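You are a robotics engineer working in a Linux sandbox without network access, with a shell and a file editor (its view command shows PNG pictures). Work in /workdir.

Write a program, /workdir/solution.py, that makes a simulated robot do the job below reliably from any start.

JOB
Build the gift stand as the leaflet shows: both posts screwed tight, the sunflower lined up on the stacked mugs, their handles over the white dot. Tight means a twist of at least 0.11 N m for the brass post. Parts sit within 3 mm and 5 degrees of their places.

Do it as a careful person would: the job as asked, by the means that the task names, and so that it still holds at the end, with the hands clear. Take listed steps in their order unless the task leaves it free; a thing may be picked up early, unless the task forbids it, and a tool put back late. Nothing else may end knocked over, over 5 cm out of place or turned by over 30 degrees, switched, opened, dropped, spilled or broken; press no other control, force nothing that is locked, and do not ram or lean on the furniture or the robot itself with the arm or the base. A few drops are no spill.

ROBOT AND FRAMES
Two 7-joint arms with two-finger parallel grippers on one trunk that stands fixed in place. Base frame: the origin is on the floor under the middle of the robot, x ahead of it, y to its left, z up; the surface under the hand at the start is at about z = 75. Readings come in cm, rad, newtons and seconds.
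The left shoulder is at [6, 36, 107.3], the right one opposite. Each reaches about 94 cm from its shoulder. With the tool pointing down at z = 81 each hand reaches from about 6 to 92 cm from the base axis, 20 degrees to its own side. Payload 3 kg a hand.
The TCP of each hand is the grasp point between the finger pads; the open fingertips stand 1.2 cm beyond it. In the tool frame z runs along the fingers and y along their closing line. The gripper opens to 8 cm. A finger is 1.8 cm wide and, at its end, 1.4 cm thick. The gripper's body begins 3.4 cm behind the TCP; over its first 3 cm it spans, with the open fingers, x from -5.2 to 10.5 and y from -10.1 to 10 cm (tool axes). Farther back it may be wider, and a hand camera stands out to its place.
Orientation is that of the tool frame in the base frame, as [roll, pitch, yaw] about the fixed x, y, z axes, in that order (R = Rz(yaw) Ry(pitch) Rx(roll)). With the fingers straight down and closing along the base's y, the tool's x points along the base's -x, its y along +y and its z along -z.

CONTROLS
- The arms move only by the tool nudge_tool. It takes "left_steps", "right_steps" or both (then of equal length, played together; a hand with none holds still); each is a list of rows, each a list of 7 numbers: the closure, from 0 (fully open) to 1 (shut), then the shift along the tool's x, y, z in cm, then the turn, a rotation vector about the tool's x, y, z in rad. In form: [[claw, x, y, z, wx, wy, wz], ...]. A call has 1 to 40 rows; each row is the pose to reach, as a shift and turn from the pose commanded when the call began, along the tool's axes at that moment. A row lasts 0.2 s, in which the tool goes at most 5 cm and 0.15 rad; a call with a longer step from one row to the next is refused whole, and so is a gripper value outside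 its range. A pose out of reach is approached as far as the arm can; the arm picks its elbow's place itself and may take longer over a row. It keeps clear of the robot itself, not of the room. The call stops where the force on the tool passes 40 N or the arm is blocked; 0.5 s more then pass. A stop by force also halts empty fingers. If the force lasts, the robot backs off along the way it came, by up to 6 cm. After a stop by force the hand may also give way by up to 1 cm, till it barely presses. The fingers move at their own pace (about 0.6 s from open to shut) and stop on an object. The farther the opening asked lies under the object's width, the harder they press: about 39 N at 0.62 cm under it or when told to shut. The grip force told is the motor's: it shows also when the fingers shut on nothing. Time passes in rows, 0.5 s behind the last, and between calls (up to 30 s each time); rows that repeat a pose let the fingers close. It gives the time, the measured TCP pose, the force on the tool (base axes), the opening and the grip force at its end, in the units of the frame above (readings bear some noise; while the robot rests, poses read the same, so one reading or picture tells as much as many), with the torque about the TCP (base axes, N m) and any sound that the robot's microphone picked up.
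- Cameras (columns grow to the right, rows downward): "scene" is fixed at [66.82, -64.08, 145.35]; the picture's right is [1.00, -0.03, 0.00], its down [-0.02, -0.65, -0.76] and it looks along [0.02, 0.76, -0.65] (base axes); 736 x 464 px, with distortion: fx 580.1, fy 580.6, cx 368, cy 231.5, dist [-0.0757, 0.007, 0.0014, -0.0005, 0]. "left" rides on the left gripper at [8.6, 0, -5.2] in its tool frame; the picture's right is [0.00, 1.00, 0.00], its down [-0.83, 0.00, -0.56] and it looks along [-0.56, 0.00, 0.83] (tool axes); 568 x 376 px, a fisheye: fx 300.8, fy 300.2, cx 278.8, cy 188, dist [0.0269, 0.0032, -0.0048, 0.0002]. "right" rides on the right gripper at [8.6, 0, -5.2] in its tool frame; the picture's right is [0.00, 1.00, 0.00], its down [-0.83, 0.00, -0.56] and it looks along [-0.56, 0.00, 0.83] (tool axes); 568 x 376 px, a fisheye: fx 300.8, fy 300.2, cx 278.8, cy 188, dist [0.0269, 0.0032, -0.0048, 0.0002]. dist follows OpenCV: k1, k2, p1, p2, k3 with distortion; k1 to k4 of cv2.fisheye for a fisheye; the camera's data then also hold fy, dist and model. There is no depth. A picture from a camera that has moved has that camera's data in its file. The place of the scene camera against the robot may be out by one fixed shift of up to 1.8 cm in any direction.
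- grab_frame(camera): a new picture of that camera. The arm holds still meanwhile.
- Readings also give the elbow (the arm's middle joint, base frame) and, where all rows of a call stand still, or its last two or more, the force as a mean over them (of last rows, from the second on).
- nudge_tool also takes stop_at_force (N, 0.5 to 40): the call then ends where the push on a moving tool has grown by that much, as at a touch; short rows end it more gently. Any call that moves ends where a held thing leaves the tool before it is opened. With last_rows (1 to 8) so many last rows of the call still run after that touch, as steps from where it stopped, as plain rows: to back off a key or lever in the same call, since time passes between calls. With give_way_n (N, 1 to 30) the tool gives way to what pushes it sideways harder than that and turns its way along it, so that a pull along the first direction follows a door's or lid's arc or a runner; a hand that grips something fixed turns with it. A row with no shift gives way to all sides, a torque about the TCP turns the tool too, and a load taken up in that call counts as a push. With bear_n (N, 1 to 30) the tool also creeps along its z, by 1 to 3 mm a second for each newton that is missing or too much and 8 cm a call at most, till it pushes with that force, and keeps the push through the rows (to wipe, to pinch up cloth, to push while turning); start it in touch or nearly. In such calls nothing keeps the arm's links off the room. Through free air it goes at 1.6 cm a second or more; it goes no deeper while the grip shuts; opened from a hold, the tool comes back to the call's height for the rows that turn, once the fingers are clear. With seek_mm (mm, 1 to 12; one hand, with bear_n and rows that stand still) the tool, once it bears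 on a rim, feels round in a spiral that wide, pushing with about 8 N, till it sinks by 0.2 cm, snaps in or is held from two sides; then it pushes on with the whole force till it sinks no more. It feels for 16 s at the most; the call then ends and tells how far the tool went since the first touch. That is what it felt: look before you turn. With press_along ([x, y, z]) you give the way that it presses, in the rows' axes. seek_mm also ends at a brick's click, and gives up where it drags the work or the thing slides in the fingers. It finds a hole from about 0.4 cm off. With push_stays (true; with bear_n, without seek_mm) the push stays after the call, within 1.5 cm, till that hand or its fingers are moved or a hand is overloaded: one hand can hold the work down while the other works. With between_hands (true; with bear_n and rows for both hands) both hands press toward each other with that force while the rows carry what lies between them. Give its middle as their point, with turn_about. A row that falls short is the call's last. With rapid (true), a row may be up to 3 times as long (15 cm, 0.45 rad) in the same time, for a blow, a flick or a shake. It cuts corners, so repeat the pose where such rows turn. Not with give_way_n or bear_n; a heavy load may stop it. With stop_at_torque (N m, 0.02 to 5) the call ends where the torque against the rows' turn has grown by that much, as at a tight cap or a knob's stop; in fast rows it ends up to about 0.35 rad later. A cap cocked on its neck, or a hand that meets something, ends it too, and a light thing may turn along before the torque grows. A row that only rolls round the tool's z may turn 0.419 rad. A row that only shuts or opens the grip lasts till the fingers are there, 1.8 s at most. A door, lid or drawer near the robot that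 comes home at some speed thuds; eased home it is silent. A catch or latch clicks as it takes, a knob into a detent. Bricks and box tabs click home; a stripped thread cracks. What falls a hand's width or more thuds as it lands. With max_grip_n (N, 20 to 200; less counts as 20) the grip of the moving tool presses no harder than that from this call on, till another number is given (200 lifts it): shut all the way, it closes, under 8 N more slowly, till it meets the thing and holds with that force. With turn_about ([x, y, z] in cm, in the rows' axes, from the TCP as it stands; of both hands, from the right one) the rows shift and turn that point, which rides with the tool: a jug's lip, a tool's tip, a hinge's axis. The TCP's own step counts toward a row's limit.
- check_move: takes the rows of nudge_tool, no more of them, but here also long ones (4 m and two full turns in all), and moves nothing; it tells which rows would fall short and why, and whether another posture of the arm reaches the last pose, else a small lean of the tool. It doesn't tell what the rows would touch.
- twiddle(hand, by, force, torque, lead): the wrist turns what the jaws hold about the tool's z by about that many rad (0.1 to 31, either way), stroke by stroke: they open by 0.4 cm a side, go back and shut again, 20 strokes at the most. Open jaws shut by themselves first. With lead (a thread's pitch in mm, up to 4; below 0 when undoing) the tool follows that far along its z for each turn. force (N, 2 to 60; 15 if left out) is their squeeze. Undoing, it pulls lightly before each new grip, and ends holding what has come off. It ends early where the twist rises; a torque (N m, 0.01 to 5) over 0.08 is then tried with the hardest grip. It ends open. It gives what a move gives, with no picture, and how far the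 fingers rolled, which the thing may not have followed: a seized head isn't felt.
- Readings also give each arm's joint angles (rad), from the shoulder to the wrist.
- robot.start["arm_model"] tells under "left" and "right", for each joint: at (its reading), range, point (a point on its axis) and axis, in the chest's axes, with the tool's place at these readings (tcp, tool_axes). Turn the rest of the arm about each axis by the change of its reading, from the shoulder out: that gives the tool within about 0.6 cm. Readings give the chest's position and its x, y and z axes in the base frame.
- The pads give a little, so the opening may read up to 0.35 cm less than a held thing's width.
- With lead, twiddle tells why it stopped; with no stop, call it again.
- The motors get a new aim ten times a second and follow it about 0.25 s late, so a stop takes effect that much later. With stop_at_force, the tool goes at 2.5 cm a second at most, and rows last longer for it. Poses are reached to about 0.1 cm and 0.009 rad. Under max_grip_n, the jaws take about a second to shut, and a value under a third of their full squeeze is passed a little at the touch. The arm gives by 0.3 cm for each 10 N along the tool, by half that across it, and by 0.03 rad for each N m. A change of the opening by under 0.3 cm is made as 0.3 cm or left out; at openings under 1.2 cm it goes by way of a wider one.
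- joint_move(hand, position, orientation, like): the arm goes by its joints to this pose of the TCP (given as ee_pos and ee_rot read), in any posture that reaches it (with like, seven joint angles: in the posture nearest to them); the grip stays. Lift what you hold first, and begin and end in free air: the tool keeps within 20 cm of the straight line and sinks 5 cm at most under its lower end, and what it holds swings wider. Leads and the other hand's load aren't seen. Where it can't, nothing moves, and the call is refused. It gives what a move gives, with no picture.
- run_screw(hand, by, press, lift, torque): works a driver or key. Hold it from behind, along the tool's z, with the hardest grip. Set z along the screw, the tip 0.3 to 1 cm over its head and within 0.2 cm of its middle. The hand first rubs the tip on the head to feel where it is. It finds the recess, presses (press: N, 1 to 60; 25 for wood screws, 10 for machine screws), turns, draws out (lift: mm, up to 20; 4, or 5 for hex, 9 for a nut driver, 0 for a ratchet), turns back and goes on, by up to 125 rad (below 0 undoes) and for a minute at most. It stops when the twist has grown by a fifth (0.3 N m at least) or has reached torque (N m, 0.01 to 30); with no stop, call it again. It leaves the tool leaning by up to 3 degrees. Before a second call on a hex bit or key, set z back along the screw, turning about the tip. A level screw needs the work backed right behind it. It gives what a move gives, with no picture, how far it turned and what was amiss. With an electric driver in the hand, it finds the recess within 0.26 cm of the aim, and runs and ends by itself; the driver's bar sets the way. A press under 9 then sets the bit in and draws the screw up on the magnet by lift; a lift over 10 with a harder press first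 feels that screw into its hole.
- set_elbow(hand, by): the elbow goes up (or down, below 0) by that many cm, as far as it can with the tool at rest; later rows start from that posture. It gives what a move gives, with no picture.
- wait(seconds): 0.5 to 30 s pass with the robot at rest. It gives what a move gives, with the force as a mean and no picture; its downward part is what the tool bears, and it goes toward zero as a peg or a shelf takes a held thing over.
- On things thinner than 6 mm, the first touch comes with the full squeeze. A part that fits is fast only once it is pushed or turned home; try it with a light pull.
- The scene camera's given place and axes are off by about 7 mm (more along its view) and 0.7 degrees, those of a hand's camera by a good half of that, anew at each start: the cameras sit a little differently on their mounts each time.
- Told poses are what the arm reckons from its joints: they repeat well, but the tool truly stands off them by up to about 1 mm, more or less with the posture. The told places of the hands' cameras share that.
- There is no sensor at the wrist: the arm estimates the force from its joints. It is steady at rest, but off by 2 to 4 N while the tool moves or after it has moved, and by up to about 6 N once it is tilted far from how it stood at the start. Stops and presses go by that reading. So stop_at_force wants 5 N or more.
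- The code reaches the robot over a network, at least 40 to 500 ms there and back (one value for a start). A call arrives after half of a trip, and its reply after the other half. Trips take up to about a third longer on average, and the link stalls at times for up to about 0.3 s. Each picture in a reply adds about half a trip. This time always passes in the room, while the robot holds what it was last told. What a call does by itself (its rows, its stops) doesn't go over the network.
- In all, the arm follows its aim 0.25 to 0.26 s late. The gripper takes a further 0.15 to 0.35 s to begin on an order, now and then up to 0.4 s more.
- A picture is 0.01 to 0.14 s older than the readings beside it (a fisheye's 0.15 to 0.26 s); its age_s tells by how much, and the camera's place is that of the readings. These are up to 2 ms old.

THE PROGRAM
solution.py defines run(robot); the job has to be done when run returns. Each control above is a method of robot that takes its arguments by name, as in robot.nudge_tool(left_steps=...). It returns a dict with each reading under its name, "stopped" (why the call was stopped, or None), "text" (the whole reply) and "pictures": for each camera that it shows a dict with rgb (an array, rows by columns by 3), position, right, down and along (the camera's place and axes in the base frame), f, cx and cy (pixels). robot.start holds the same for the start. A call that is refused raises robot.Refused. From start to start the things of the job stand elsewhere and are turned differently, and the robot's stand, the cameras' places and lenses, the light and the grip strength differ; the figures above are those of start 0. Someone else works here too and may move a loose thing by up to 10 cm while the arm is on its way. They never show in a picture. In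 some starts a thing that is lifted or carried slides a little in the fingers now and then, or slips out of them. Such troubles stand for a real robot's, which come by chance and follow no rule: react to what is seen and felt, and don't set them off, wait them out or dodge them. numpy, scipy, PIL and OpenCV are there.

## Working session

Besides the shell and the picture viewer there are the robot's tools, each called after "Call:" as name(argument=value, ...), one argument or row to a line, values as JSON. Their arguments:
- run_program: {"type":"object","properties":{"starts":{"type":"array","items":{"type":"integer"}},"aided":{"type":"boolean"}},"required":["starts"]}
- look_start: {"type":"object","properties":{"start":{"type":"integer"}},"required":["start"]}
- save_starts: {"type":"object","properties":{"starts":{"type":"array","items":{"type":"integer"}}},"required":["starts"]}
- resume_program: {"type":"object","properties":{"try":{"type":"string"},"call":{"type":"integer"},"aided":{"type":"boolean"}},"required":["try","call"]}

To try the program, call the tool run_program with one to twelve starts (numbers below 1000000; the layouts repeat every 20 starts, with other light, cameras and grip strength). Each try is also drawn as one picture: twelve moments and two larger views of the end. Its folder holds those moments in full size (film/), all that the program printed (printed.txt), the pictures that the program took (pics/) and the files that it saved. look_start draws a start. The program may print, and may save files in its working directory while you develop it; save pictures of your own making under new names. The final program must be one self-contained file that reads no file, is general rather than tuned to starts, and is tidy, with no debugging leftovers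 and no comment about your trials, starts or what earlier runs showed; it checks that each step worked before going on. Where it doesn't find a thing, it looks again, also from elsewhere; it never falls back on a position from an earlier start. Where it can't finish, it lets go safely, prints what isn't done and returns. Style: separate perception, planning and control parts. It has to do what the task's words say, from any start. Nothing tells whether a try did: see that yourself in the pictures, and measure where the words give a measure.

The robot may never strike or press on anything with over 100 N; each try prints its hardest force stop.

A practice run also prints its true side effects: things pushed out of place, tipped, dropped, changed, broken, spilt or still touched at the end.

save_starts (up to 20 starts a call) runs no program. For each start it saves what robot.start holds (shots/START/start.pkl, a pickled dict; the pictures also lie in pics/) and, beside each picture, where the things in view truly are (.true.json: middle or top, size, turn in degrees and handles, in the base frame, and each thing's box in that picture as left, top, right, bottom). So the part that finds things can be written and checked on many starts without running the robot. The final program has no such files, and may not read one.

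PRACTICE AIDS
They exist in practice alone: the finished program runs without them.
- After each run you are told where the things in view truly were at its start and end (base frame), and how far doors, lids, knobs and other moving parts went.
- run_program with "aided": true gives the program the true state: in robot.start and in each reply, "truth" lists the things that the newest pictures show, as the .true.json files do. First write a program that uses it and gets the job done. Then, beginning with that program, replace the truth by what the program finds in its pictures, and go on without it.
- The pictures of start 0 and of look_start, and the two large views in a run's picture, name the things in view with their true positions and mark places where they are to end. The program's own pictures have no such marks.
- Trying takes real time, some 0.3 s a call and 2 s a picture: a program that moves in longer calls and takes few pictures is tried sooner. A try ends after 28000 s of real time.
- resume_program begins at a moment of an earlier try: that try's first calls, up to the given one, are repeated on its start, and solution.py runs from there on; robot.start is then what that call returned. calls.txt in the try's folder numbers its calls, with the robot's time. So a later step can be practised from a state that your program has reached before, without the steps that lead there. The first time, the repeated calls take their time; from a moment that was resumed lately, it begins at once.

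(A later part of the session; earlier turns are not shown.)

Call:
run_program(
  starts=[120,121,122,123,124,126,127,129,130,132,135,136],
  aided=true,
)

```text
start 120: the program ran to its end; ended at 2054 s after 993 calls; force stops 0; side effects: stand post0 was dropped, not set down; stand post1 was dropped, not set down; stand mug3 was dropped, not set down; picture: runs/037_start120/film.png
truly, at the start (base frame, cm): green stacking mug middle [78.1, 27.3, 77.5], turned 169.0 degrees; teal stacking mug middle [65.2, 9.7, 77.5], turned -80.0 degrees; blue stacking mug middle [89.7, 26.5, 77.5], turned 25.0 degrees; orange stacking mug middle [67.3, 23.1, 77.5], turned -113.0 degrees; bamboo bar middle [71.5, 3.5, 76.8], turned -90.0 degrees; sunflower coaster middle [63.2, 0.9, 78.9], turned 90.0 degrees; mocha spoon middle [64.9, -17.0, 80.6], turned -90.0 degrees; sunflower coaster middle [63.2, -2.4, 78.9], turned 90.0 degrees; mocha spoon middle [68.2, -17.0, 80.6], turned -90.0 degrees; sunflower coaster middle [63.2, -5.7, 78.9], turned 90.0 degrees; mocha spoon middle [71.5, -17.0, 80.6], turned -90.0 degrees; sunflower coaster middle [63.2, -8.9, 78.9], turned -90.0 degrees; mocha spoon middle [74.8, -17.0, 80.6], turned -90.0 degrees; brass post middle [81.8, -17.0, 85.7], turned -90.0 degrees; brass post middle [88.6, -17.0, 85.7], turned -90.0 degrees; cream tape roll middle [64.2, -30.7, 75.9], turned -90.0 degrees
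truly, at the end (base frame, cm): green stacking mug middle [80.6, 2.7, 79.0], turned -90.0 degrees; teal stacking mug middle [80.6, 2.7, 83.5], turned -90.0 degrees; blue stacking mug middle [80.6, 2.7, 88.0], turned -90.0 degrees; orange stacking mug middle [80.6, 2.8, 92.5], turned -89.0 degrees; bamboo bar middle [71.1, 3.5, 76.8], turned -87.0 degrees; sunflower coaster middle [63.2, 0.9, 78.9], turned 90.0 degrees; mocha spoon middle [64.6, -17.1, 80.6], turned -119.0 degrees; sunflower coaster middle [80.3, 14.3, 79.3], turned -90.0 degrees; mocha spoon middle [67.9, -16.8, 80.6], turned -110.0 degrees; sunflower coaster middle [80.4, 11.0, 79.3], turned 0.0 degrees; mocha spoon middle [71.2, -16.8, 80.6], turned -108.0 degrees; sunflower coaster middle [80.3, -4.2, 79.3], turned 90.0 degrees; mocha spoon middle [74.5, -16.8, 80.6], turned -92.0 degrees; brass post middle [85.5, 8.5, 87.7], turned 167.0 degrees; brass post middle [90.7, -3.8, 76.0], turned -6.0 degrees; slate stand base middle [81.9, 3.5, 76.6], turned -90.0 degrees
#57 DROP post 1 [ 78. -17. 107.]
#58 MISHAP the post 1 slipped out of the fingers
#100 FIND post 1 True [ 69. -30.  76.] tilt 89 None
#100 FIND spoon 2 True [ 68. -17.  81.] tilt 7 spoon rack
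#106 MISHAP the post 1 is not where it was
#148 FIND post 1 True [ 69. -30.  76.] tilt 89 None
#154 MISHAP the post 1 is not where it was
#196 FIND post 1 True [ 69. -30.  76.] tilt 89 None
#202 MISHAP the post 1 is not where it was
#249 FIND post 1 True [ 69. -30.  76.] tilt 89 None
#261 RESCUE post 1 True
#299 DELIVERED
#312 DROP post 2 [87. -9. 96.]
#313 MISHAP the post 2 slipped out of the fingers
#357 FIND post 2 True [91. -4. 76.] tilt 89 None
#357 RESCUE post 2 False
#357 DRAG post 2 None
#357 MISHAP no grasp brings the post 2 to its place
#404 FIND post 2 True [91. -4. 76.] tilt 89 None
#404 FIND spoon 1 True [ 65. -17.  81.] tilt 3 spoon rack
#404 RESCUE post 2 False
#404 DRAG post 2 None
#404 MISHAP no grasp brings the post 2 to its place
#451 FIND post 2 True [91. -4. 76.] tilt 89 None
#451 RESCUE post 2 False
#451 DRAG post 2 None
#451 MISHAP no grasp brings the post 2 to its place
#493 FIND post 2 True [91. -4. 76.] tilt 89 None
#493 RESCUE post 2 False
#493 DRAG post 2 None
#493 MISHAP no grasp brings the post 2 to its place
#540 FIND post 2 True [91. -4. 76.] tilt 89 None
#540 RESCUE post 2 False
#540 DRAG post 2 None
#540 MISHAP no grasp brings the post 2 to its place
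#587 FIND post 2 True [91. -4. 76.] tilt 89 None
#587 RESCUE post 2 False
#587 DRAG post 2 None
#587 MISHAP no grasp brings the post 2 to its place
#588 GIVEUP post 2 no grasp brings the post 2 to its place
#600 DROP green mug [74.  8. 90.]
#601 MISHAP the green mug slipped out of the fingers
#641 FIND green mug True [75.  8. 80.] tilt 5 None
#766 DROP orange mug [ 74.   5. 100.]
#767 MISHAP the orange mug slipped out of the fingers
#807 FIND orange mug True [74.  8. 79.] tilt 31 None
#874 DROP coaster 2 [74. 14. 92.]
#875 MISHAP the coaster 2 slipped out of the fingers
#914 FIND coaster 2 True [75. 18. 77.] tilt 116 None
#914 FIND bar True [71.  3. 77.] tilt 0 None
#926 RESCUE coaster 2 True
#964 DELIVERED
SystemError('dev cap')
calls 993 time 2053.8 cpu 1568

start 121: the program ran to its end; ended at 2164 s after 901 calls; force stops 0; side effects: none; picture: runs/037_start121/film.png
truly, at the start (base frame, cm): green stacking mug middle [78.0, 28.1, 77.5], turned -113.0 degrees; teal stacking mug middle [61.9, 15.1, 77.5], turned 140.0 degrees; blue stacking mug middle [89.4, 30.3, 77.5], turned 110.0 degrees; orange stacking mug middle [67.1, 27.1, 77.5], turned 91.0 degrees; bamboo bar middle [75.2, -7.4, 75.6], turned 179.0 degrees; sunflower coaster middle [63.2, 5.9, 78.9], turned 90.0 degrees; mocha spoon middle [64.9, -12.0, 80.6], turned -90.0 degrees; sunflower coaster middle [63.2, 2.6, 78.9], turned 90.0 degrees; mocha spoon middle [68.2, -12.0, 80.6], turned -90.0 degrees; sunflower coaster middle [63.2, -0.7, 78.9], turned 90.0 degrees; mocha spoon middle [71.5, -12.0, 80.6], turned -90.0 degrees; sunflower coaster middle [63.2, -4.0, 78.9], turned 90.0 degrees; mocha spoon middle [74.8, -12.0, 80.6], turned -90.0 degrees; brass post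 middle [81.8, -12.0, 85.7], turned -90.0 degrees; brass post middle [88.6, -12.0, 85.7], turned -90.0 degrees; cream tape roll middle [64.2, -25.7, 75.9], turned -90.0 degrees
truly, at the end (base frame, cm): green stacking mug middle [80.7, 7.6, 79.0], turned -90.0 degrees; teal stacking mug middle [80.7, 7.8, 83.5], turned -91.0 degrees; blue stacking mug middle [80.6, 7.6, 88.0], turned -91.0 degrees; orange stacking mug middle [80.6, 7.6, 92.5], turned -90.0 degrees; bamboo bar middle [85.6, 8.5, 96.6], turned 90.0 degrees; sunflower coaster middle [80.4, 1.3, 79.3], turned -90.0 degrees; mocha spoon middle [85.7, -2.2, 95.2], turned -90.0 degrees; sunflower coaster middle [80.3, -2.3, 79.3], turned 90.0 degrees; mocha spoon middle [68.2, -12.0, 80.6], turned -90.0 degrees; sunflower coaster middle [80.5, 19.3, 79.3], turned -90.0 degrees; mocha spoon middle [71.5, -12.0, 80.6], turned -90.0 degrees; sunflower coaster middle [80.4, 16.3, 79.3], turned -90.0 degrees; mocha spoon middle [79.8, 0.5, 81.4], turned -55.0 degrees; brass post middle [85.6, 13.5, 87.3], turned -29.0 degrees; brass post middle [85.6, 3.5, 87.3], turned -45.0 degrees; tape spool middle [61.7, -43.0, 77.1], turned -90.0 degrees
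#506 MISHAP the coaster 3 slipped out of the fingers
#552 FIND coaster 3 True [63.  3. 79.] tilt 8 coaster rack
#657 DRAG bar [-7.    0.11  0.  ]
#734 DROP spoon 4 [ 78.  -0. 101.]
#735 MISHAP the spoon 4 slipped out of the fingers
#774 FIND spoon 4 False [ 78.  -0. 101.] tilt 1 None
#774 MISHAP the spoon 4 was not found
#818 FIND spoon 4 False [ 78.  -0. 101.] tilt 1 None
#818 MISHAP the spoon 4 was not found
#857 FIND spoon 4 False [ 78.  -0. 101.] tilt 1 None
#857 MISHAP the spoon 4 was not found
#901 FIND spoon 4 False [ 78.  -0. 101.] tilt 1 None
#901 MISHAP the spoon 4 was not found
Stopped: the spoon 4 was not found.
Not done: spoon 2, spoon 3, spoon 4.
calls 901 time 2163.8 cpu 1007

start 122: the program ran to its end; ended at 2012 s after 954 calls; force stops 0; side effects: stand post0 was dropped, not set down; stand mug3 was dropped, not set down; picture: runs/037_start122/film.png
truly, at the start (base frame, cm): green stacking mug middle [75.4, 25.5, 77.5], turned -100.0 degrees; teal stacking mug middle [65.2, 9.0, 77.5], turned -95.0 degrees; blue stacking mug middle [90.5, 22.8, 77.5], turned 82.0 degrees; orange stacking mug middle [62.8, 21.1, 77.5], turned -32.0 degrees; bamboo bar middle [71.5, 3.5, 76.8], turned -90.0 degrees; sunflower coaster middle [63.2, 0.9, 78.9], turned 90.0 degrees; mocha spoon middle [64.9, -17.0, 80.6], turned -90.0 degrees; sunflower coaster middle [63.2, -2.4, 78.9], turned 90.0 degrees; mocha spoon middle [68.2, -17.0, 80.6], turned -90.0 degrees; sunflower coaster middle [63.2, -5.7, 78.9], turned 90.0 degrees; mocha spoon middle [71.5, -17.0, 80.6], turned -90.0 degrees; sunflower coaster middle [63.2, -8.9, 78.9], turned -90.0 degrees; mocha spoon middle [74.8, -17.0, 80.6], turned -90.0 degrees; brass post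 middle [81.8, -17.0, 85.7], turned -90.0 degrees; brass post middle [88.6, -17.0, 85.7], turned -90.0 degrees; cream tape roll middle [64.2, -30.7, 75.9], turned -90.0 degrees
truly, at the end (base frame, cm): green stacking mug middle [80.6, 2.6, 79.0], turned -91.0 degrees; teal stacking mug middle [80.7, 2.5, 83.5], turned -91.0 degrees; blue stacking mug middle [80.7, 2.6, 88.0], turned -92.0 degrees; orange stacking mug middle [80.6, 2.5, 92.5], turned -90.0 degrees; bamboo bar middle [71.4, 3.7, 76.8], turned -89.0 degrees; sunflower coaster middle [63.2, 0.9, 78.9], turned 90.0 degrees; mocha spoon middle [64.9, -17.0, 80.6], turned -90.0 degrees; sunflower coaster middle [80.4, 11.3, 79.3], turned -90.0 degrees; mocha spoon middle [68.2, -17.0, 80.6], turned -90.0 degrees; sunflower coaster middle [80.3, 14.3, 79.3], turned 0.0 degrees; mocha spoon middle [71.5, -17.0, 80.6], turned -90.0 degrees; sunflower coaster middle [80.3, -3.9, 79.3], turned -90.0 degrees; mocha spoon middle [74.8, -17.0, 80.6], turned -90.0 degrees; brass post middle [72.2, -10.0, 77.0], turned -96.0 degrees; brass post middle [89.9, 4.8, 77.1], turned 154.0 degrees; slate stand base middle [81.9, 3.5, 76.6], turned -90.0 degrees
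 [63. -9. 79.] tilt 9 coaster rack
#100 FIND coaster 2 True [63. -5. 79.] tilt 8 coaster rack
#100 RESCUE post 1 False
#111 DROP post 2 [86. -4. 96.]
#112 MISHAP the post 2 slipped out of the fingers
#155 FIND post 2 True [90.  5. 77.] tilt 97 None
#155 FIND post 1 True [ 72. -10.  77.] tilt 83 None
#155 RESCUE post 1 False
#155 RESCUE post 2 False
#155 DRAG post 1 None
#155 MISHAP no grasp brings the post 1 to its place
#202 FIND post 1 True [ 72. -10.  77.] tilt 83 None
#202 RESCUE post 1 False
#202 RESCUE post 2 False
#202 DRAG post 1 None
#202 MISHAP no grasp brings the post 1 to its place
#249 FIND post 1 True [ 72. -10.  77.] tilt 83 None
#249 RESCUE post 1 False
#249 RESCUE post 2 False
#249 DRAG post 1 None
#249 MISHAP no grasp brings the post 1 to its place
#291 FIND post 1 True [ 72. -10.  77.] tilt 83 None
#291 RESCUE post 1 False
#291 RESCUE post 2 False
#291 DRAG post 1 None
#291 MISHAP no grasp brings the post 1 to its place
#338 FIND post 1 True [ 72. -10.  77.] tilt 84 None
#338 RESCUE post 1 False
#338 RESCUE post 2 False
#338 DRAG post 1 None
#338 MISHAP no grasp brings the post 1 to its place
#385 FIND post 1 True [ 72. -10.  77.] tilt 84 None
#385 RESCUE post 1 False
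#385 RESCUE post 2 False
#385 DRAG post 1 None
#385 MISHAP no grasp brings the post 1 to its place
#432 FIND post 1 True [ 72. -10.  77.] tilt 84 None
#432 RESCUE post 1 False
#432 RESCUE post 2 False
#432 DRAG post 1 None
#432 MISHAP no grasp brings the post 1 to its place
#474 FIND post 1 True [ 72. -10.  77.] tilt 84 None
#474 RESCUE post 1 False
#474 RESCUE post 2 False
#474 DRAG post 1 None
#474 MISHAP no grasp brings the post 1 to its place
#521 FIND post 1 True [ 72. -10.  77.] tilt 84 None
#521 RESCUE post 1 False
#521 RESCUE post 2 False
#521 DRAG post 1 None
#521 MISHAP no grasp brings the post 1 to its place
#522 GIVEUP post 1 no grasp brings the post 1 to its place
#565 DROP teal mug [74.  5. 91.]
#566 MISHAP the teal mug slipped out of the fingers
#611 FIND teal mug True [74.  6. 79.] tilt 12 None
#708 DROP orange mug [76.  4. 99.]
#709 MISHAP the orange mug slipped out of the fingers
#749 FIND orange mug True [74.  6. 80.] tilt 12 None
#817 DROP coaster 2 [76. -9. 86.]
#818 MISHAP the coaster 2 slipped out of the fingers
#861 FIND coaster 2 True [83. -8. 78.] tilt 110 None
#861 FIND coaster 1 True [80. -4. 79.] tilt 3 base
#871 RESCUE coaster 2 True
#911 MISHAP the right arm has no clear way
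#926 DELIVERED
SystemError('dev cap')
calls 954 time 2011.3 cpu 1757

start 123: the program ran to its end; ended at 2300 s after 1130 calls; force stops 0; side effects: none; picture: runs/037_start123/film.png
truly, at the start (base frame, cm): green stacking mug middle [75.9, 22.4, 77.5], turned 163.0 degrees; teal stacking mug middle [61.6, 16.0, 77.5], turned -158.0 degrees; blue stacking mug middle [94.0, 27.4, 77.5], turned -17.0 degrees; orange stacking mug middle [63.9, 24.9, 77.5], turned 178.0 degrees; bamboo bar middle [71.5, 3.5, 76.8], turned -90.0 degrees; sunflower coaster middle [63.2, 0.9, 78.9], turned 90.0 degrees; mocha spoon middle [64.9, -17.0, 80.6], turned -90.0 degrees; sunflower coaster middle [63.2, -2.4, 78.9], turned 90.0 degrees; mocha spoon middle [68.2, -17.0, 80.6], turned -90.0 degrees; sunflower coaster middle [63.2, -5.6, 78.9], turned -90.0 degrees; mocha spoon middle [71.5, -17.0, 80.6], turned -90.0 degrees; sunflower coaster middle [63.2, -8.9, 78.9], turned -90.0 degrees; mocha spoon middle [74.8, -17.0, 80.6], turned -90.0 degrees; brass post middle [81.8, -17.0, 85.7], turned -90.0 degrees; brass post middle [88.6, -17.0, 85.7], turned -90.0 degrees; cream tape roll middle [64.2, -30.7, 75.9], turned -90.0 degrees
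truly, at the end (base frame, cm): green stacking mug middle [80.6, 2.6, 79.0], turned -90.0 degrees; teal stacking mug middle [80.5, 2.6, 83.5], turned -90.0 degrees; blue stacking mug middle [80.5, 2.6, 88.0], turned -90.0 degrees; orange stacking mug middle [80.5, 2.6, 92.5], turned -90.0 degrees; bamboo bar middle [75.4, 6.5, 77.0], turned 90.0 degrees; sunflower coaster middle [80.3, -7.3, 79.3], turned 90.0 degrees; mocha spoon middle [64.9, -17.0, 80.6], turned -90.0 degrees; sunflower coaster middle [80.3, 11.4, 79.3], turned 180.0 degrees; mocha spoon middle [68.2, -17.0, 80.6], turned -90.0 degrees; sunflower coaster middle [80.3, -4.3, 79.3], turned 90.0 degrees; mocha spoon middle [71.5, -17.0, 80.6], turned -90.0 degrees; sunflower coaster middle [80.4, 14.3, 79.3], turned -90.0 degrees; mocha spoon middle [74.8, -17.0, 80.6], turned -90.0 degrees; brass post middle [85.2, -12.7, 76.0], turned -77.0 degrees; brass post middle [92.9, 2.8, 76.0], turned 178.0 degrees; tape spool middle [61.7, -41.0, 77.1], turned -90.0 degrees
None
#202 RESCUE post 1 False
#202 RESCUE post 2 False
#202 DRAG post 1 None
#202 MISHAP no grasp brings the post 1 to its place
#249 FIND post 1 True [ 85. -13.  76.] tilt 90 None
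#249 RESCUE post 1 False
#249 RESCUE post 2 False
#249 DRAG post 1 None
#249 MISHAP no grasp brings the post 1 to its place
#291 FIND post 1 True [ 85. -13.  76.] tilt 90 None
#291 RESCUE post 1 False
#291 RESCUE post 2 False
#291 DRAG post 1 None
#291 MISHAP no grasp brings the post 1 to its place
#338 FIND post 1 True [ 85. -13.  76.] tilt 90 None
#338 RESCUE post 1 False
#338 RESCUE post 2 False
#338 DRAG post 1 None
#338 MISHAP no grasp brings the post 1 to its place
#385 FIND post 1 True [ 85. -13.  76.] tilt 90 None
#385 RESCUE post 1 False
#385 RESCUE post 2 False
#385 DRAG post 1 None
#385 MISHAP no grasp brings the post 1 to its place
#432 FIND post 1 True [ 85. -13.  76.] tilt 90 None
#432 RESCUE post 1 False
#432 RESCUE post 2 False
#432 DRAG post 1 None
#432 MISHAP no grasp brings the post 1 to its place
#474 FIND post 1 True [ 85. -13.  76.] tilt 90 None
#474 RESCUE post 1 False
#474 RESCUE post 2 False
#474 DRAG post 1 None
#474 MISHAP no grasp brings the post 1 to its place
#521 FIND post 1 True [ 85. -13.  76.] tilt 90 None
#521 RESCUE post 1 False
#521 RESCUE post 2 False
#521 DRAG post 1 None
#521 MISHAP no grasp brings the post 1 to its place
#522 GIVEUP post 1 no grasp brings the post 1 to its place
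#536 DROP green mug [78. 19. 89.]
#537 MISHAP the green mug slipped out of the fingers
#582 FIND green mug True [77. 21. 77.] tilt 0 None
#679 DROP orange mug [69. 15. 90.]
#680 MISHAP the orange mug slipped out of the fingers
#719 FIND orange mug True [69. 17. 78.] tilt 23 None
#719 FIND coaster 2 True [63. -6. 79.] tilt 0 coaster rack
#719 FIND bar True [70.  3. 77.] tilt 3 None
#787 DROP coaster 3 [79. -8. 86.]
#788 MISHAP the coaster 3 slipped out of the fingers
#831 FIND coaster 3 True [ 78. -11.  77.] tilt 91 None
#842 RESCUE coaster 3 True
#887 DELIVERED
#962 DROP bar [ 79.   5. 101.]
#963 MISHAP the bar slipped out of the fingers
#1003 FIND bar False [ 79.   5. 101.] tilt 6 None
#1003 MISHAP the bar was not found
#1042 FIND bar False [ 79.   5. 101.] tilt 6 None
#1042 MISHAP the bar was not found
#1091 FIND bar False [ 79.   5. 101.] tilt 6 None
#1091 MISHAP the bar was not found
#1130 FIND bar False [ 79.   5. 101.] tilt 6 None
#1130 MISHAP the bar was not found
#1130 GIVEUP bar the bar was not found
SystemError('dev cap')
calls 1130 time 2300.3 cpu 2088

start 124: the program ran to its end; ended at 1995 s after 923 calls; force stops 0; side effects: none; picture: runs/037_start124/film.png
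truly, at the start (base frame, cm): green stacking mug middle [79.5, 23.6, 77.5], turned -42.0 degrees; teal stacking mug middle [62.7, 9.6, 77.5], turned 107.0 degrees; blue stacking mug middle [89.1, 24.5, 77.5], turned 83.0 degrees; orange stacking mug middle [61.4, 24.9, 77.5], turned -72.0 degrees; bamboo bar middle [71.5, 3.5, 76.8], turned -90.0 degrees; sunflower coaster middle [63.2, 0.9, 78.9], turned 90.0 degrees; mocha spoon middle [64.9, -17.0, 80.6], turned -90.0 degrees; sunflower coaster middle [63.2, -2.4, 78.9], turned 90.0 degrees; mocha spoon middle [68.2, -17.0, 80.6], turned -90.0 degrees; sunflower coaster middle [63.2, -5.7, 78.9], turned 90.0 degrees; mocha spoon middle [71.5, -17.0, 80.6], turned -90.0 degrees; sunflower coaster middle [63.2, -8.9, 78.9], turned -90.0 degrees; mocha spoon middle [74.8, -17.0, 80.6], turned -90.0 degrees; brass post middle [81.8, -17.0, 85.7], turned -90.0 degrees; brass post middle [88.6, -17.0, 85.7], turned -90.0 degrees; cream tape roll middle [64.2, -30.7, 75.9], turned -90.0 degrees
truly, at the end (base frame, cm): green stacking mug middle [80.7, 2.8, 79.0], turned -90.0 degrees; teal stacking mug middle [80.8, 2.7, 83.5], turned -91.0 degrees; blue stacking mug middle [80.9, 2.8, 88.0], turned -90.0 degrees; orange stacking mug middle [80.8, 2.8, 92.5], turned -90.0 degrees; bamboo bar middle [85.8, 3.5, 96.6], turned -90.0 degrees; sunflower coaster middle [80.5, -7.2, 79.3], turned 90.0 degrees; mocha spoon middle [84.3, 12.0, 77.6], turned 73.0 degrees; sunflower coaster middle [80.6, 14.5, 79.3], turned -90.0 degrees; mocha spoon middle [85.7, -7.2, 95.2], turned -90.0 degrees; sunflower coaster middle [80.5, 11.2, 79.3], turned 179.0 degrees; mocha spoon middle [85.7, -4.5, 95.2], turned -90.0 degrees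; sunflower coaster middle [80.5, -4.2, 79.3], turned 90.0 degrees; mocha spoon middle [85.8, 11.5, 95.2], turned -90.0 degrees; brass post middle [85.8, 8.6, 87.3], turned -138.0 degrees; brass post middle [85.7, -1.4, 87.3], turned -64.0 degrees; tape spool middle [61.7, -41.0, 77.1], turned -90.0 degrees
#756 DROP spoon 1 [ 79.  16. 106.]
#757 MISHAP the spoon 1 slipped out of the fingers
#796 FIND spoon 1 False [ 79.  16. 106.] tilt 1 None
#796 MISHAP the spoon 1 was not found
#840 FIND spoon 1 False [ 79.  16. 106.] tilt 1 None
#840 MISHAP the spoon 1 was not found
#879 FIND spoon 1 False [ 79.  16. 106.] tilt 1 None
#879 MISHAP the spoon 1 was not found
#923 FIND spoon 1 False [ 79.  16. 106.] tilt 1 None
#923 MISHAP the spoon 1 was not found
Stopped: the spoon 1 was not found.
Not done: spoon 1.
calls 923 time 1994.3 cpu 869

start 126: the program ran to its end; ended at 1715 s after 740 calls; force stops 0; side effects: none; picture: runs/037_start126/film.png
truly, at the start (base frame, cm): green stacking mug middle [71.8, 23.8, 77.5], turned -54.0 degrees; teal stacking mug middle [62.0, 9.1, 77.5], turned 123.0 degrees; blue stacking mug middle [93.3, 16.6, 77.5], turned 86.0 degrees; orange stacking mug middle [59.8, 22.1, 77.5], turned 44.0 degrees; bamboo bar middle [71.5, 3.2, 76.8], turned -89.0 degrees; sunflower coaster middle [63.2, 0.9, 78.9], turned 90.0 degrees; mocha spoon middle [64.9, -17.0, 80.6], turned -90.0 degrees; sunflower coaster middle [63.2, -2.4, 78.9], turned 90.0 degrees; mocha spoon middle [68.2, -17.0, 80.6], turned -90.0 degrees; sunflower coaster middle [63.2, -5.7, 78.9], turned 90.0 degrees; mocha spoon middle [71.5, -17.0, 80.6], turned -90.0 degrees; sunflower coaster middle [63.2, -9.0, 78.9], turned 90.0 degrees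; mocha spoon middle [74.8, -17.0, 80.6], turned -90.0 degrees; brass post middle [81.8, -17.0, 85.7], turned -90.0 degrees; brass post middle [88.6, -17.0, 85.7], turned -90.0 degrees; cream tape roll middle [64.2, -30.7, 75.9], turned -90.0 degrees
truly, at the end (base frame, cm): green stacking mug middle [80.9, 2.8, 79.0], turned -89.0 degrees; teal stacking mug middle [80.8, 2.8, 83.5], turned -90.0 degrees; blue stacking mug middle [80.9, 2.7, 88.0], turned -90.0 degrees; orange stacking mug middle [80.9, 2.8, 92.5], turned -89.0 degrees; bamboo bar middle [85.9, 3.6, 96.6], turned -90.0 degrees; sunflower coaster middle [80.8, -7.1, 79.3], turned 91.0 degrees; mocha spoon middle [85.9, 14.3, 95.2], turned -90.0 degrees; sunflower coaster middle [80.6, 11.4, 79.3], turned -89.0 degrees; mocha spoon middle [85.9, -7.1, 95.2], turned -89.0 degrees; sunflower coaster middle [80.6, 14.4, 79.3], turned -89.0 degrees; mocha spoon middle [85.9, -4.3, 95.2], turned -90.0 degrees; sunflower coaster middle [80.8, -4.2, 79.3], turned 91.0 degrees; mocha spoon middle [85.9, 11.6, 95.2], turned -90.0 degrees; brass post middle [85.8, 8.7, 87.3], turned -151.0 degrees; brass post middle [85.9, -1.3, 87.3], turned -60.0 degrees; tape spool middle [61.7, -41.0, 77.1], turned -90.0 degrees
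The gift stand is built.
calls 740 time 1714.7 cpu 435

start 127: the program ran to its end; ended at 2329 s after 1039 calls; force stops 0; side effects: none; picture: runs/037_start127/film.png
truly, at the start (base frame, cm): green stacking mug middle [82.2, 33.3, 77.5], turned 89.0 degrees; teal stacking mug middle [62.9, 22.2, 77.5], turned -122.0 degrees; blue stacking mug middle [91.7, 33.7, 77.5], turned 157.0 degrees; orange stacking mug middle [67.2, 33.5, 77.5], turned -161.0 degrees; bamboo bar middle [71.5, 15.5, 76.8], turned -91.0 degrees; sunflower coaster middle [63.2, 10.9, 78.9], turned 90.0 degrees; mocha spoon middle [64.9, -7.0, 80.6], turned -90.0 degrees; sunflower coaster middle [63.2, 7.6, 78.9], turned 90.0 degrees; mocha spoon middle [68.2, -7.0, 80.6], turned -90.0 degrees; sunflower coaster middle [63.2, 4.3, 78.9], turned 90.0 degrees; mocha spoon middle [71.5, -7.0, 80.6], turned -90.0 degrees; sunflower coaster middle [63.2, 1.0, 78.9], turned 90.0 degrees; mocha spoon middle [74.8, -7.0, 80.6], turned -90.0 degrees; brass post middle [81.8, -7.0, 85.7], turned -90.0 degrees; brass post middle [88.6, -7.0, 85.7], turned -90.0 degrees; cream tape roll middle [64.2, -20.7, 75.9], turned -90.0 degrees
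truly, at the end (base frame, cm): green stacking mug middle [80.7, 12.7, 79.0], turned -90.0 degrees; teal stacking mug middle [80.7, 12.8, 83.5], turned -91.0 degrees; blue stacking mug middle [80.7, 12.8, 88.0], turned -90.0 degrees; orange stacking mug middle [80.7, 12.7, 92.5], turned -90.0 degrees; bamboo bar middle [85.7, 13.5, 96.6], turned -90.0 degrees; sunflower coaster middle [80.5, 6.2, 79.3], turned -90.0 degrees; mocha spoon middle [85.6, 2.8, 95.2], turned -90.0 degrees; sunflower coaster middle [80.4, 2.9, 79.3], turned 90.0 degrees; mocha spoon middle [85.8, 21.6, 95.2], turned -90.0 degrees; sunflower coaster middle [80.6, 21.4, 79.3], turned -91.0 degrees; mocha spoon middle [85.6, 5.5, 95.2], turned -91.0 degrees; sunflower coaster middle [80.5, 24.3, 79.3], turned -90.0 degrees; mocha spoon middle [80.6, -3.8, 75.6], turned -84.0 degrees; brass post middle [85.7, 18.6, 87.3], turned -45.0 degrees; brass post middle [85.6, 8.6, 87.3], turned -45.0 degrees; tape spool middle [61.7, -38.0, 77.1], turned -90.0 degrees
#322 MISHAP the right arm has no clear way
#375 MISHAP the blue mug is not where it was
#414 FIND blue mug True [94. 25. 77.] tilt 0 None
#414 DRAG blue mug None
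#414 MISHAP no grasp brings the blue mug to its place
#454 FIND blue mug True [94. 25. 77.] tilt 0 None
#749 DROP spoon 4 [ 78.   0. 100.]
#750 MISHAP the spoon 4 slipped out of the fingers
#794 FIND spoon 4 True [81. -4. 76.] tilt 88 None
#794 RESCUE spoon 4 False
#820 RESCUE spoon 4 False
#820 DRAG spoon 4 None
#820 MISHAP no grasp brings the spoon 4 to its place
#861 FIND spoon 4 True [81. -4. 76.] tilt 88 None
#861 RESCUE spoon 4 False
#861 DRAG spoon 4 None
#861 MISHAP no grasp brings the spoon 4 to its place
#903 FIND spoon 4 True [81. -4. 76.] tilt 88 None
#903 RESCUE spoon 4 False
#903 DRAG spoon 4 None
#903 MISHAP no grasp brings the spoon 4 to its place
#950 FIND spoon 4 True [81. -4. 76.] tilt 89 None
#950 RESCUE spoon 4 False
#950 DRAG spoon 4 None
#950 MISHAP no grasp brings the spoon 4 to its place
#992 FIND spoon 4 True [81. -4. 76.] tilt 88 None
#992 RESCUE spoon 4 False
#992 DRAG spoon 4 None
#992 MISHAP no grasp brings the spoon 4 to its place
#1039 FIND spoon 4 True [81. -4. 76.] tilt 88 None
SystemError('dev cap')
calls 1039 time 2328.6 cpu 1362

start 129: the program ran to its end; ended at 2257 s after 1035 calls; force stops 0; side effects: none; picture: runs/037_start129/film.png
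truly, at the start (base frame, cm): green stacking mug middle [76.6, 22.9, 77.5], turned 171.0 degrees; teal stacking mug middle [63.7, 14.8, 77.5], turned 0.0 degrees; blue stacking mug middle [93.3, 24.3, 77.5], turned -154.0 degrees; orange stacking mug middle [65.5, 24.2, 77.5], turned 24.0 degrees; bamboo bar middle [71.5, 3.5, 76.8], turned -90.0 degrees; sunflower coaster middle [63.2, 0.9, 78.9], turned 90.0 degrees; mocha spoon middle [64.9, -17.0, 80.6], turned -90.0 degrees; sunflower coaster middle [63.2, -2.4, 78.9], turned 90.0 degrees; mocha spoon middle [68.2, -17.0, 80.6], turned -90.0 degrees; sunflower coaster middle [63.2, -5.6, 78.9], turned -90.0 degrees; mocha spoon middle [71.5, -17.0, 80.6], turned -90.0 degrees; sunflower coaster middle [63.2, -8.9, 78.9], turned -90.0 degrees; mocha spoon middle [74.8, -17.0, 80.6], turned -90.0 degrees; brass post middle [81.8, -17.0, 85.7], turned -90.0 degrees; brass post middle [88.6, -17.0, 85.7], turned -90.0 degrees; cream tape roll middle [64.2, -30.7, 75.9], turned -90.0 degrees
truly, at the end (base frame, cm): green stacking mug middle [80.7, 2.5, 79.0], turned -87.0 degrees; teal stacking mug middle [73.0, 5.4, 77.9], turned -79.0 degrees; blue stacking mug middle [93.3, 24.3, 77.5], turned -154.0 degrees; orange stacking mug middle [65.5, 24.2, 77.5], turned 24.0 degrees; bamboo bar middle [83.8, 3.9, 96.4], turned -112.0 degrees; sunflower coaster middle [80.4, -4.3, 79.3], turned 90.0 degrees; mocha spoon middle [64.9, -17.0, 80.6], turned -90.0 degrees; sunflower coaster middle [80.3, -7.3, 79.3], turned 90.0 degrees; mocha spoon middle [68.2, -17.0, 80.6], turned -90.0 degrees; sunflower coaster middle [80.4, 14.3, 79.3], turned -90.0 degrees; mocha spoon middle [71.5, -17.0, 80.6], turned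 -90.0 degrees; sunflower coaster middle [80.4, 11.3, 79.3], turned 0.0 degrees; mocha spoon middle [74.8, -17.0, 80.6], turned -90.0 degrees; brass post middle [85.5, -1.5, 87.7], turned -170.0 degrees; brass post middle [85.5, 8.5, 87.7], turned 113.0 degrees; tape spool middle [61.7, -41.0, 77.1], turned -90.0 degrees
#57 DROP post 1 [ 82. -13. 108.]
#58 MISHAP the post 1 slipped out of the fingers
#100 FIND post 1 True [77. -3. 78.] tilt 87 None
#111 RESCUE post 1 True
#133 MISHAP the post 1 slipped out of the fingers
#174 FIND post 1 True [78. 11. 87.] tilt 3 None
#212 DROP post 2 [84.  8. 94.]
#213 MISHAP the post 2 slipped out of the fingers
#254 FIND post 2 True [72.  5. 78.] tilt 90 None
#265 RESCUE post 2 True
#327 DELIVERED
#371 DROP teal mug [76.  4. 90.]
#372 MISHAP the teal mug slipped out of the fingers
#412 FIND teal mug False [76.  5. 90.] tilt 0 None
#412 MISHAP the teal mug was not found
#451 FIND teal mug False [76.  5. 90.] tilt 0 None
#451 MISHAP the teal mug was not found
#495 FIND teal mug False [76.  5. 90.] tilt 0 None
#495 MISHAP the teal mug was not found
#534 FIND teal mug False [76.  5. 90.] tilt 0 None
#534 MISHAP the teal mug was not found
#534 GIVEUP teal mug the teal mug was not found
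#572 DROP coaster 1 [76. 13. 86.]
#573 MISHAP the coaster 1 slipped out of the fingers
#618 FIND coaster 1 True [80. 19. 76.] tilt 90 None
#618 FIND bar True [71.  3. 77.] tilt 0 None
#628 RESCUE coaster 1 True
#666 DELIVERED
#742 DROP bar [ 81.   5. 101.]
#743 MISHAP the bar slipped out of the fingers
#783 FIND bar True [79.  5. 83.] tilt 0 None
#783 FIND coaster 4 True [80. -4. 79.] tilt 2 base
#811 DRAG bar None
#811 MISHAP no grasp brings the bar to its place
#852 FIND bar True [85.  3. 97.] tilt 0 base
#852 DRAG bar [0.02 9.   0.  ]
#863 MISHAP the bar did not follow the fingers
#908 FIND bar False [85. 12. 97.] tilt 0 base
#908 MISHAP the bar was not found
#947 FIND bar False [86. 12. 97.] tilt 0 base
#947 MISHAP the bar was not found
#996 FIND bar False [86. 12. 97.] tilt 0 base
#996 MISHAP the bar was not found
#1035 FIND bar False [85. 13. 97.] tilt 0 base
#1035 MISHAP the bar was not found
#1035 GIVEUP bar the bar was not found
SystemError('dev cap')
calls 1035 time 2257.1 cpu 1626

start 130: the program ran to its end; ended at 1999 s after 906 calls; force stops 0; side effects: none; picture: runs/037_start130/film.png
truly, at the start (base frame, cm): green stacking mug middle [75.9, 23.9, 77.5], turned -55.0 degrees; teal stacking mug middle [61.5, 6.6, 77.5], turned 164.0 degrees; blue stacking mug middle [90.2, 22.3, 77.5], turned -108.0 degrees; orange stacking mug middle [65.7, 17.0, 77.5], turned -9.0 degrees; bamboo bar middle [77.5, -22.8, 75.6], turned -171.0 degrees; sunflower coaster middle [63.2, 0.9, 78.9], turned 90.0 degrees; mocha spoon middle [64.9, -17.0, 80.6], turned -90.0 degrees; sunflower coaster middle [63.2, -2.4, 78.9], turned 90.0 degrees; mocha spoon middle [68.2, -17.0, 80.6], turned -90.0 degrees; sunflower coaster middle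 [63.2, -5.7, 78.9], turned 90.0 degrees; mocha spoon middle [71.5, -17.0, 80.6], turned -90.0 degrees; sunflower coaster middle [63.2, -9.0, 78.9], turned 90.0 degrees; mocha spoon middle [74.8, -17.0, 80.6], turned -90.0 degrees; brass post middle [81.8, -17.0, 85.7], turned -90.0 degrees; brass post middle [88.6, -17.0, 85.7], turned -90.0 degrees; cream tape roll middle [64.2, -30.7, 75.9], turned -90.0 degrees
truly, at the end (base frame, cm): green stacking mug middle [80.7, 2.7, 79.0], turned -90.0 degrees; teal stacking mug middle [80.7, 2.7, 83.5], turned -92.0 degrees; blue stacking mug middle [80.7, 2.7, 88.0], turned -90.0 degrees; orange stacking mug middle [80.7, 2.7, 92.5], turned -91.0 degrees; bamboo bar middle [85.7, 3.5, 96.6], turned -90.0 degrees; sunflower coaster middle [80.5, -7.3, 79.3], turned 90.0 degrees; mocha spoon middle [85.8, 14.2, 95.2], turned 90.0 degrees; sunflower coaster middle [80.5, 14.3, 79.3], turned -90.0 degrees; mocha spoon middle [85.7, -7.2, 95.2], turned -90.0 degrees; sunflower coaster middle [80.5, 11.3, 79.3], turned -90.0 degrees; mocha spoon middle [85.6, -4.5, 95.2], turned -90.0 degrees; sunflower coaster middle [80.4, -4.3, 79.3], turned 90.0 degrees; mocha spoon middle [85.9, 11.5, 95.2], turned -91.0 degrees; brass post middle [85.6, 8.5, 87.3], turned -135.0 degrees; brass post middle [85.6, -1.5, 87.3], turned -59.0 degrees; tape spool middle [61.7, -41.0, 77.1], turned -90.0 degrees
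#720 DROP spoon 1 [70. -5. 94.]
#721 MISHAP the spoon 1 slipped out of the fingers
#760 FIND spoon 1 True [75. -0. 77.] tilt 85 None
#760 RESCUE spoon 1 False
#760 DRAG spoon 1 [-2. -2. -0.]
#780 MISHAP the spoon 1 is not where it was
#823 FIND spoon 1 True [74. -2. 77.] tilt 84 None
#836 RESCUE spoon 1 True
#875 DELIVERED
The gift stand is built.
calls 906 time 1999.5 cpu 737

start 132: the program ran to its end; ended at 1896 s after 872 calls; force stops 0; side effects: none; picture: runs/037_start132/film.png
truly, at the start (base frame, cm): green stacking mug middle [72.0, 26.8, 77.5], turned -92.0 degrees; teal stacking mug middle [64.8, 16.9, 77.5], turned -84.0 degrees; blue stacking mug middle [85.3, 23.8, 77.5], turned -166.0 degrees; orange stacking mug middle [63.9, 26.9, 77.5], turned -83.0 degrees; bamboo bar middle [71.7, 1.9, 76.8], turned -88.0 degrees; sunflower coaster middle [63.2, 0.9, 78.9], turned 90.0 degrees; mocha spoon middle [64.9, -17.0, 80.6], turned -90.0 degrees; sunflower coaster middle [63.2, -2.4, 78.9], turned 90.0 degrees; mocha spoon middle [68.2, -17.0, 80.6], turned -90.0 degrees; sunflower coaster middle [63.2, -5.7, 78.9], turned 90.0 degrees; mocha spoon middle [71.5, -17.0, 80.6], turned -90.0 degrees; sunflower coaster middle [63.2, -9.0, 78.9], turned 90.0 degrees; mocha spoon middle [74.8, -17.0, 80.6], turned -90.0 degrees; brass post middle [81.8, -17.0, 85.7], turned -90.0 degrees; brass post middle [88.6, -17.0, 85.7], turned -90.0 degrees; cream tape roll middle [64.2, -30.7, 75.9], turned -90.0 degrees
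truly, at the end (base frame, cm): green stacking mug middle [80.8, 2.7, 79.0], turned -90.0 degrees; teal stacking mug middle [80.8, 2.8, 83.5], turned -92.0 degrees; blue stacking mug middle [80.8, 2.8, 88.0], turned -90.0 degrees; orange stacking mug middle [80.7, 2.8, 92.5], turned -90.0 degrees; bamboo bar middle [85.8, 3.6, 96.6], turned 90.0 degrees; sunflower coaster middle [80.6, -7.1, 79.3], turned 90.0 degrees; mocha spoon middle [85.8, 14.4, 95.2], turned -90.0 degrees; sunflower coaster middle [80.6, 14.4, 79.3], turned -90.0 degrees; mocha spoon middle [85.8, -7.1, 95.2], turned -90.0 degrees; sunflower coaster middle [80.6, 11.4, 79.3], turned -90.0 degrees; mocha spoon middle [85.8, -4.4, 95.2], turned -90.0 degrees; sunflower coaster middle [80.6, -4.2, 79.3], turned 90.0 degrees; mocha spoon middle [85.8, 11.7, 95.2], turned -92.0 degrees; brass post middle [85.8, 8.6, 87.3], turned -137.0 degrees; brass post middle [85.8, -1.4, 87.3], turned -58.0 degrees; tape spool middle [61.7, -41.0, 77.1], turned -90.0 degrees
#552 MISHAP the bar slipped out of the fingers
#593 FIND bar True [71. -1. 77.] tilt 0 None
#744 DROP spoon 1 [ 79.  16. 106.]
#745 MISHAP the spoon 1 slipped out of the fingers
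#789 FIND spoon 1 True [82. 25. 76.] tilt 88 None
#802 RESCUE spoon 1 True
#840 DELIVERED
The gift stand is built.
calls 872 time 1895.9 cpu 683

start 135: the program ran to its end; ended at 2296 s after 984 calls; force stops 0; side effects: none; picture: runs/037_start135/film.png
truly, at the start (base frame, cm): green stacking mug middle [77.7, 23.4, 77.5], turned -47.0 degrees; teal stacking mug middle [65.0, 13.2, 77.5], turned -41.0 degrees; blue stacking mug middle [92.2, 23.7, 77.5], turned 157.0 degrees; orange stacking mug middle [60.5, 27.8, 77.5], turned 60.0 degrees; bamboo bar middle [70.1, -12.1, 75.6], turned 1.0 degrees; sunflower coaster middle [63.2, 0.9, 78.9], turned 90.0 degrees; mocha spoon middle [64.9, -17.0, 80.6], turned -90.0 degrees; sunflower coaster middle [63.2, -2.4, 78.9], turned 90.0 degrees; mocha spoon middle [68.2, -17.0, 80.6], turned -90.0 degrees; sunflower coaster middle [63.2, -5.7, 78.9], turned 90.0 degrees; mocha spoon middle [71.5, -17.0, 80.6], turned -90.0 degrees; sunflower coaster middle [63.2, -9.0, 78.9], turned 90.0 degrees; mocha spoon middle [74.8, -17.0, 80.6], turned -90.0 degrees; brass post middle [81.8, -17.0, 85.7], turned -90.0 degrees; brass post middle [88.6, -17.0, 85.7], turned -90.0 degrees; cream tape roll middle [64.2, -30.7, 75.9], turned -90.0 degrees
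truly, at the end (base frame, cm): green stacking mug middle [81.5, 2.9, 79.0], turned -88.0 degrees; teal stacking mug middle [81.5, 3.0, 83.5], turned -88.0 degrees; blue stacking mug middle [81.5, 2.9, 88.0], turned -88.0 degrees; orange stacking mug middle [81.6, 3.0, 92.5], turned -88.0 degrees; bamboo bar middle [86.5, 3.9, 96.6], turned -88.0 degrees; sunflower coaster middle [81.7, -6.5, 79.3], turned -88.0 degrees; mocha spoon middle [86.8, -4.1, 95.2], turned -88.0 degrees; sunflower coaster middle [80.9, 14.5, 79.3], turned -88.0 degrees; mocha spoon middle [86.8, -6.9, 95.2], turned -88.0 degrees; sunflower coaster middle [81.0, 11.5, 79.3], turned -88.0 degrees; mocha spoon middle [83.4, -11.3, 75.5], turned 101.0 degrees; sunflower coaster middle [81.6, -4.0, 79.3], turned 92.0 degrees; mocha spoon middle [86.2, 11.9, 95.2], turned -88.0 degrees; brass post middle [86.3, 9.0, 87.3], turned -132.0 degrees; brass post middle [86.7, -1.0, 87.3], turned -43.0 degrees; gift stand leaflet middle [105.7, -4.4, 88.3], turned -85.0 degrees
#420 MISHAP the green mug is not where it was
#459 FIND green mug True [85. 26. 77.] tilt 0 None
#713 DRAG bar [-2.   -0.03  0.  ]
#763 MISHAP the spoon 2 slipped out of the fingers
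#805 FIND spoon 2 True [ 68. -17.  81.] tilt 6 spoon rack
#844 DROP spoon 3 [ 79. -10. 103.]
#845 MISHAP the spoon 3 slipped out of the fingers
#891 FIND spoon 3 True [ 84. -11.  75.] tilt 89 None
#891 FIND coaster 4 True [82. -6. 79.] tilt 8 base
#891 RESCUE spoon 3 False
#917 RESCUE spoon 3 False
#917 DRAG spoon 2 None
#917 MISHAP no grasp brings the spoon 2 to its place
#958 FIND spoon 2 True [ 68. -17.  81.] tilt 5 spoon rack
#958 RESCUE spoon 3 False
SystemError('dev cap')
calls 984 time 2295.6 cpu 923

start 136: the program ran to its end; ended at 1966 s after 765 calls; force stops 0; side effects: none; picture: runs/037_start136/film.png
truly, at the start (base frame, cm): green stacking mug middle [75.0, 23.3, 77.5], turned -52.0 degrees; teal stacking mug middle [60.8, 11.0, 77.5], turned 28.0 degrees; blue stacking mug middle [94.5, 20.3, 77.5], turned 88.0 degrees; orange stacking mug middle [70.9, 13.6, 77.5], turned -9.0 degrees; bamboo bar middle [77.9, -22.6, 75.6], turned 172.0 degrees; sunflower coaster middle [63.2, 0.9, 78.9], turned 90.0 degrees; mocha spoon middle [64.9, -17.0, 80.6], turned -90.0 degrees; sunflower coaster middle [63.2, -2.4, 78.9], turned 90.0 degrees; mocha spoon middle [68.2, -17.0, 80.6], turned -90.0 degrees; sunflower coaster middle [63.2, -5.7, 78.9], turned 90.0 degrees; mocha spoon middle [71.5, -17.0, 80.6], turned -90.0 degrees; sunflower coaster middle [63.2, -9.0, 78.9], turned 90.0 degrees; mocha spoon middle [74.8, -17.0, 80.6], turned -90.0 degrees; brass post middle [81.8, -17.0, 85.7], turned -90.0 degrees; brass post middle [88.6, -17.0, 85.7], turned -90.0 degrees; cream tape roll middle [64.2, -30.7, 75.9], turned -90.0 degrees
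truly, at the end (base frame, cm): green stacking mug middle [81.0, 2.7, 79.0], turned -89.0 degrees; teal stacking mug middle [81.0, 2.7, 83.5], turned -89.0 degrees; blue stacking mug middle [80.9, 2.8, 88.0], turned -89.0 degrees; orange stacking mug middle [81.0, 2.8, 92.5], turned -89.0 degrees; bamboo bar middle [85.9, 3.6, 96.6], turned -89.0 degrees; sunflower coaster middle [80.9, -7.2, 79.3], turned 91.0 degrees; mocha spoon middle [85.8, 14.3, 95.2], turned -89.0 degrees; sunflower coaster middle [80.6, 11.4, 79.3], turned -89.0 degrees; mocha spoon middle [86.1, -7.1, 95.2], turned -89.0 degrees; sunflower coaster middle [80.6, 14.3, 79.3], turned -89.0 degrees; mocha spoon middle [86.1, -4.3, 95.2], turned -89.0 degrees; sunflower coaster middle [80.8, -4.2, 79.3], turned 91.0 degrees; mocha spoon middle [85.9, 11.7, 95.2], turned -89.0 degrees; brass post middle [85.8, 8.7, 87.3], turned -148.0 degrees; brass post middle [86.0, -1.3, 87.3], turned -59.0 degrees; tape spool middle [61.7, -41.0, 77.1], turned -90.0 degrees
#585 MISHAP the fingers met something on their way to the bar
The gift stand is built.
calls 765 time 1965.5 cpu 487
```

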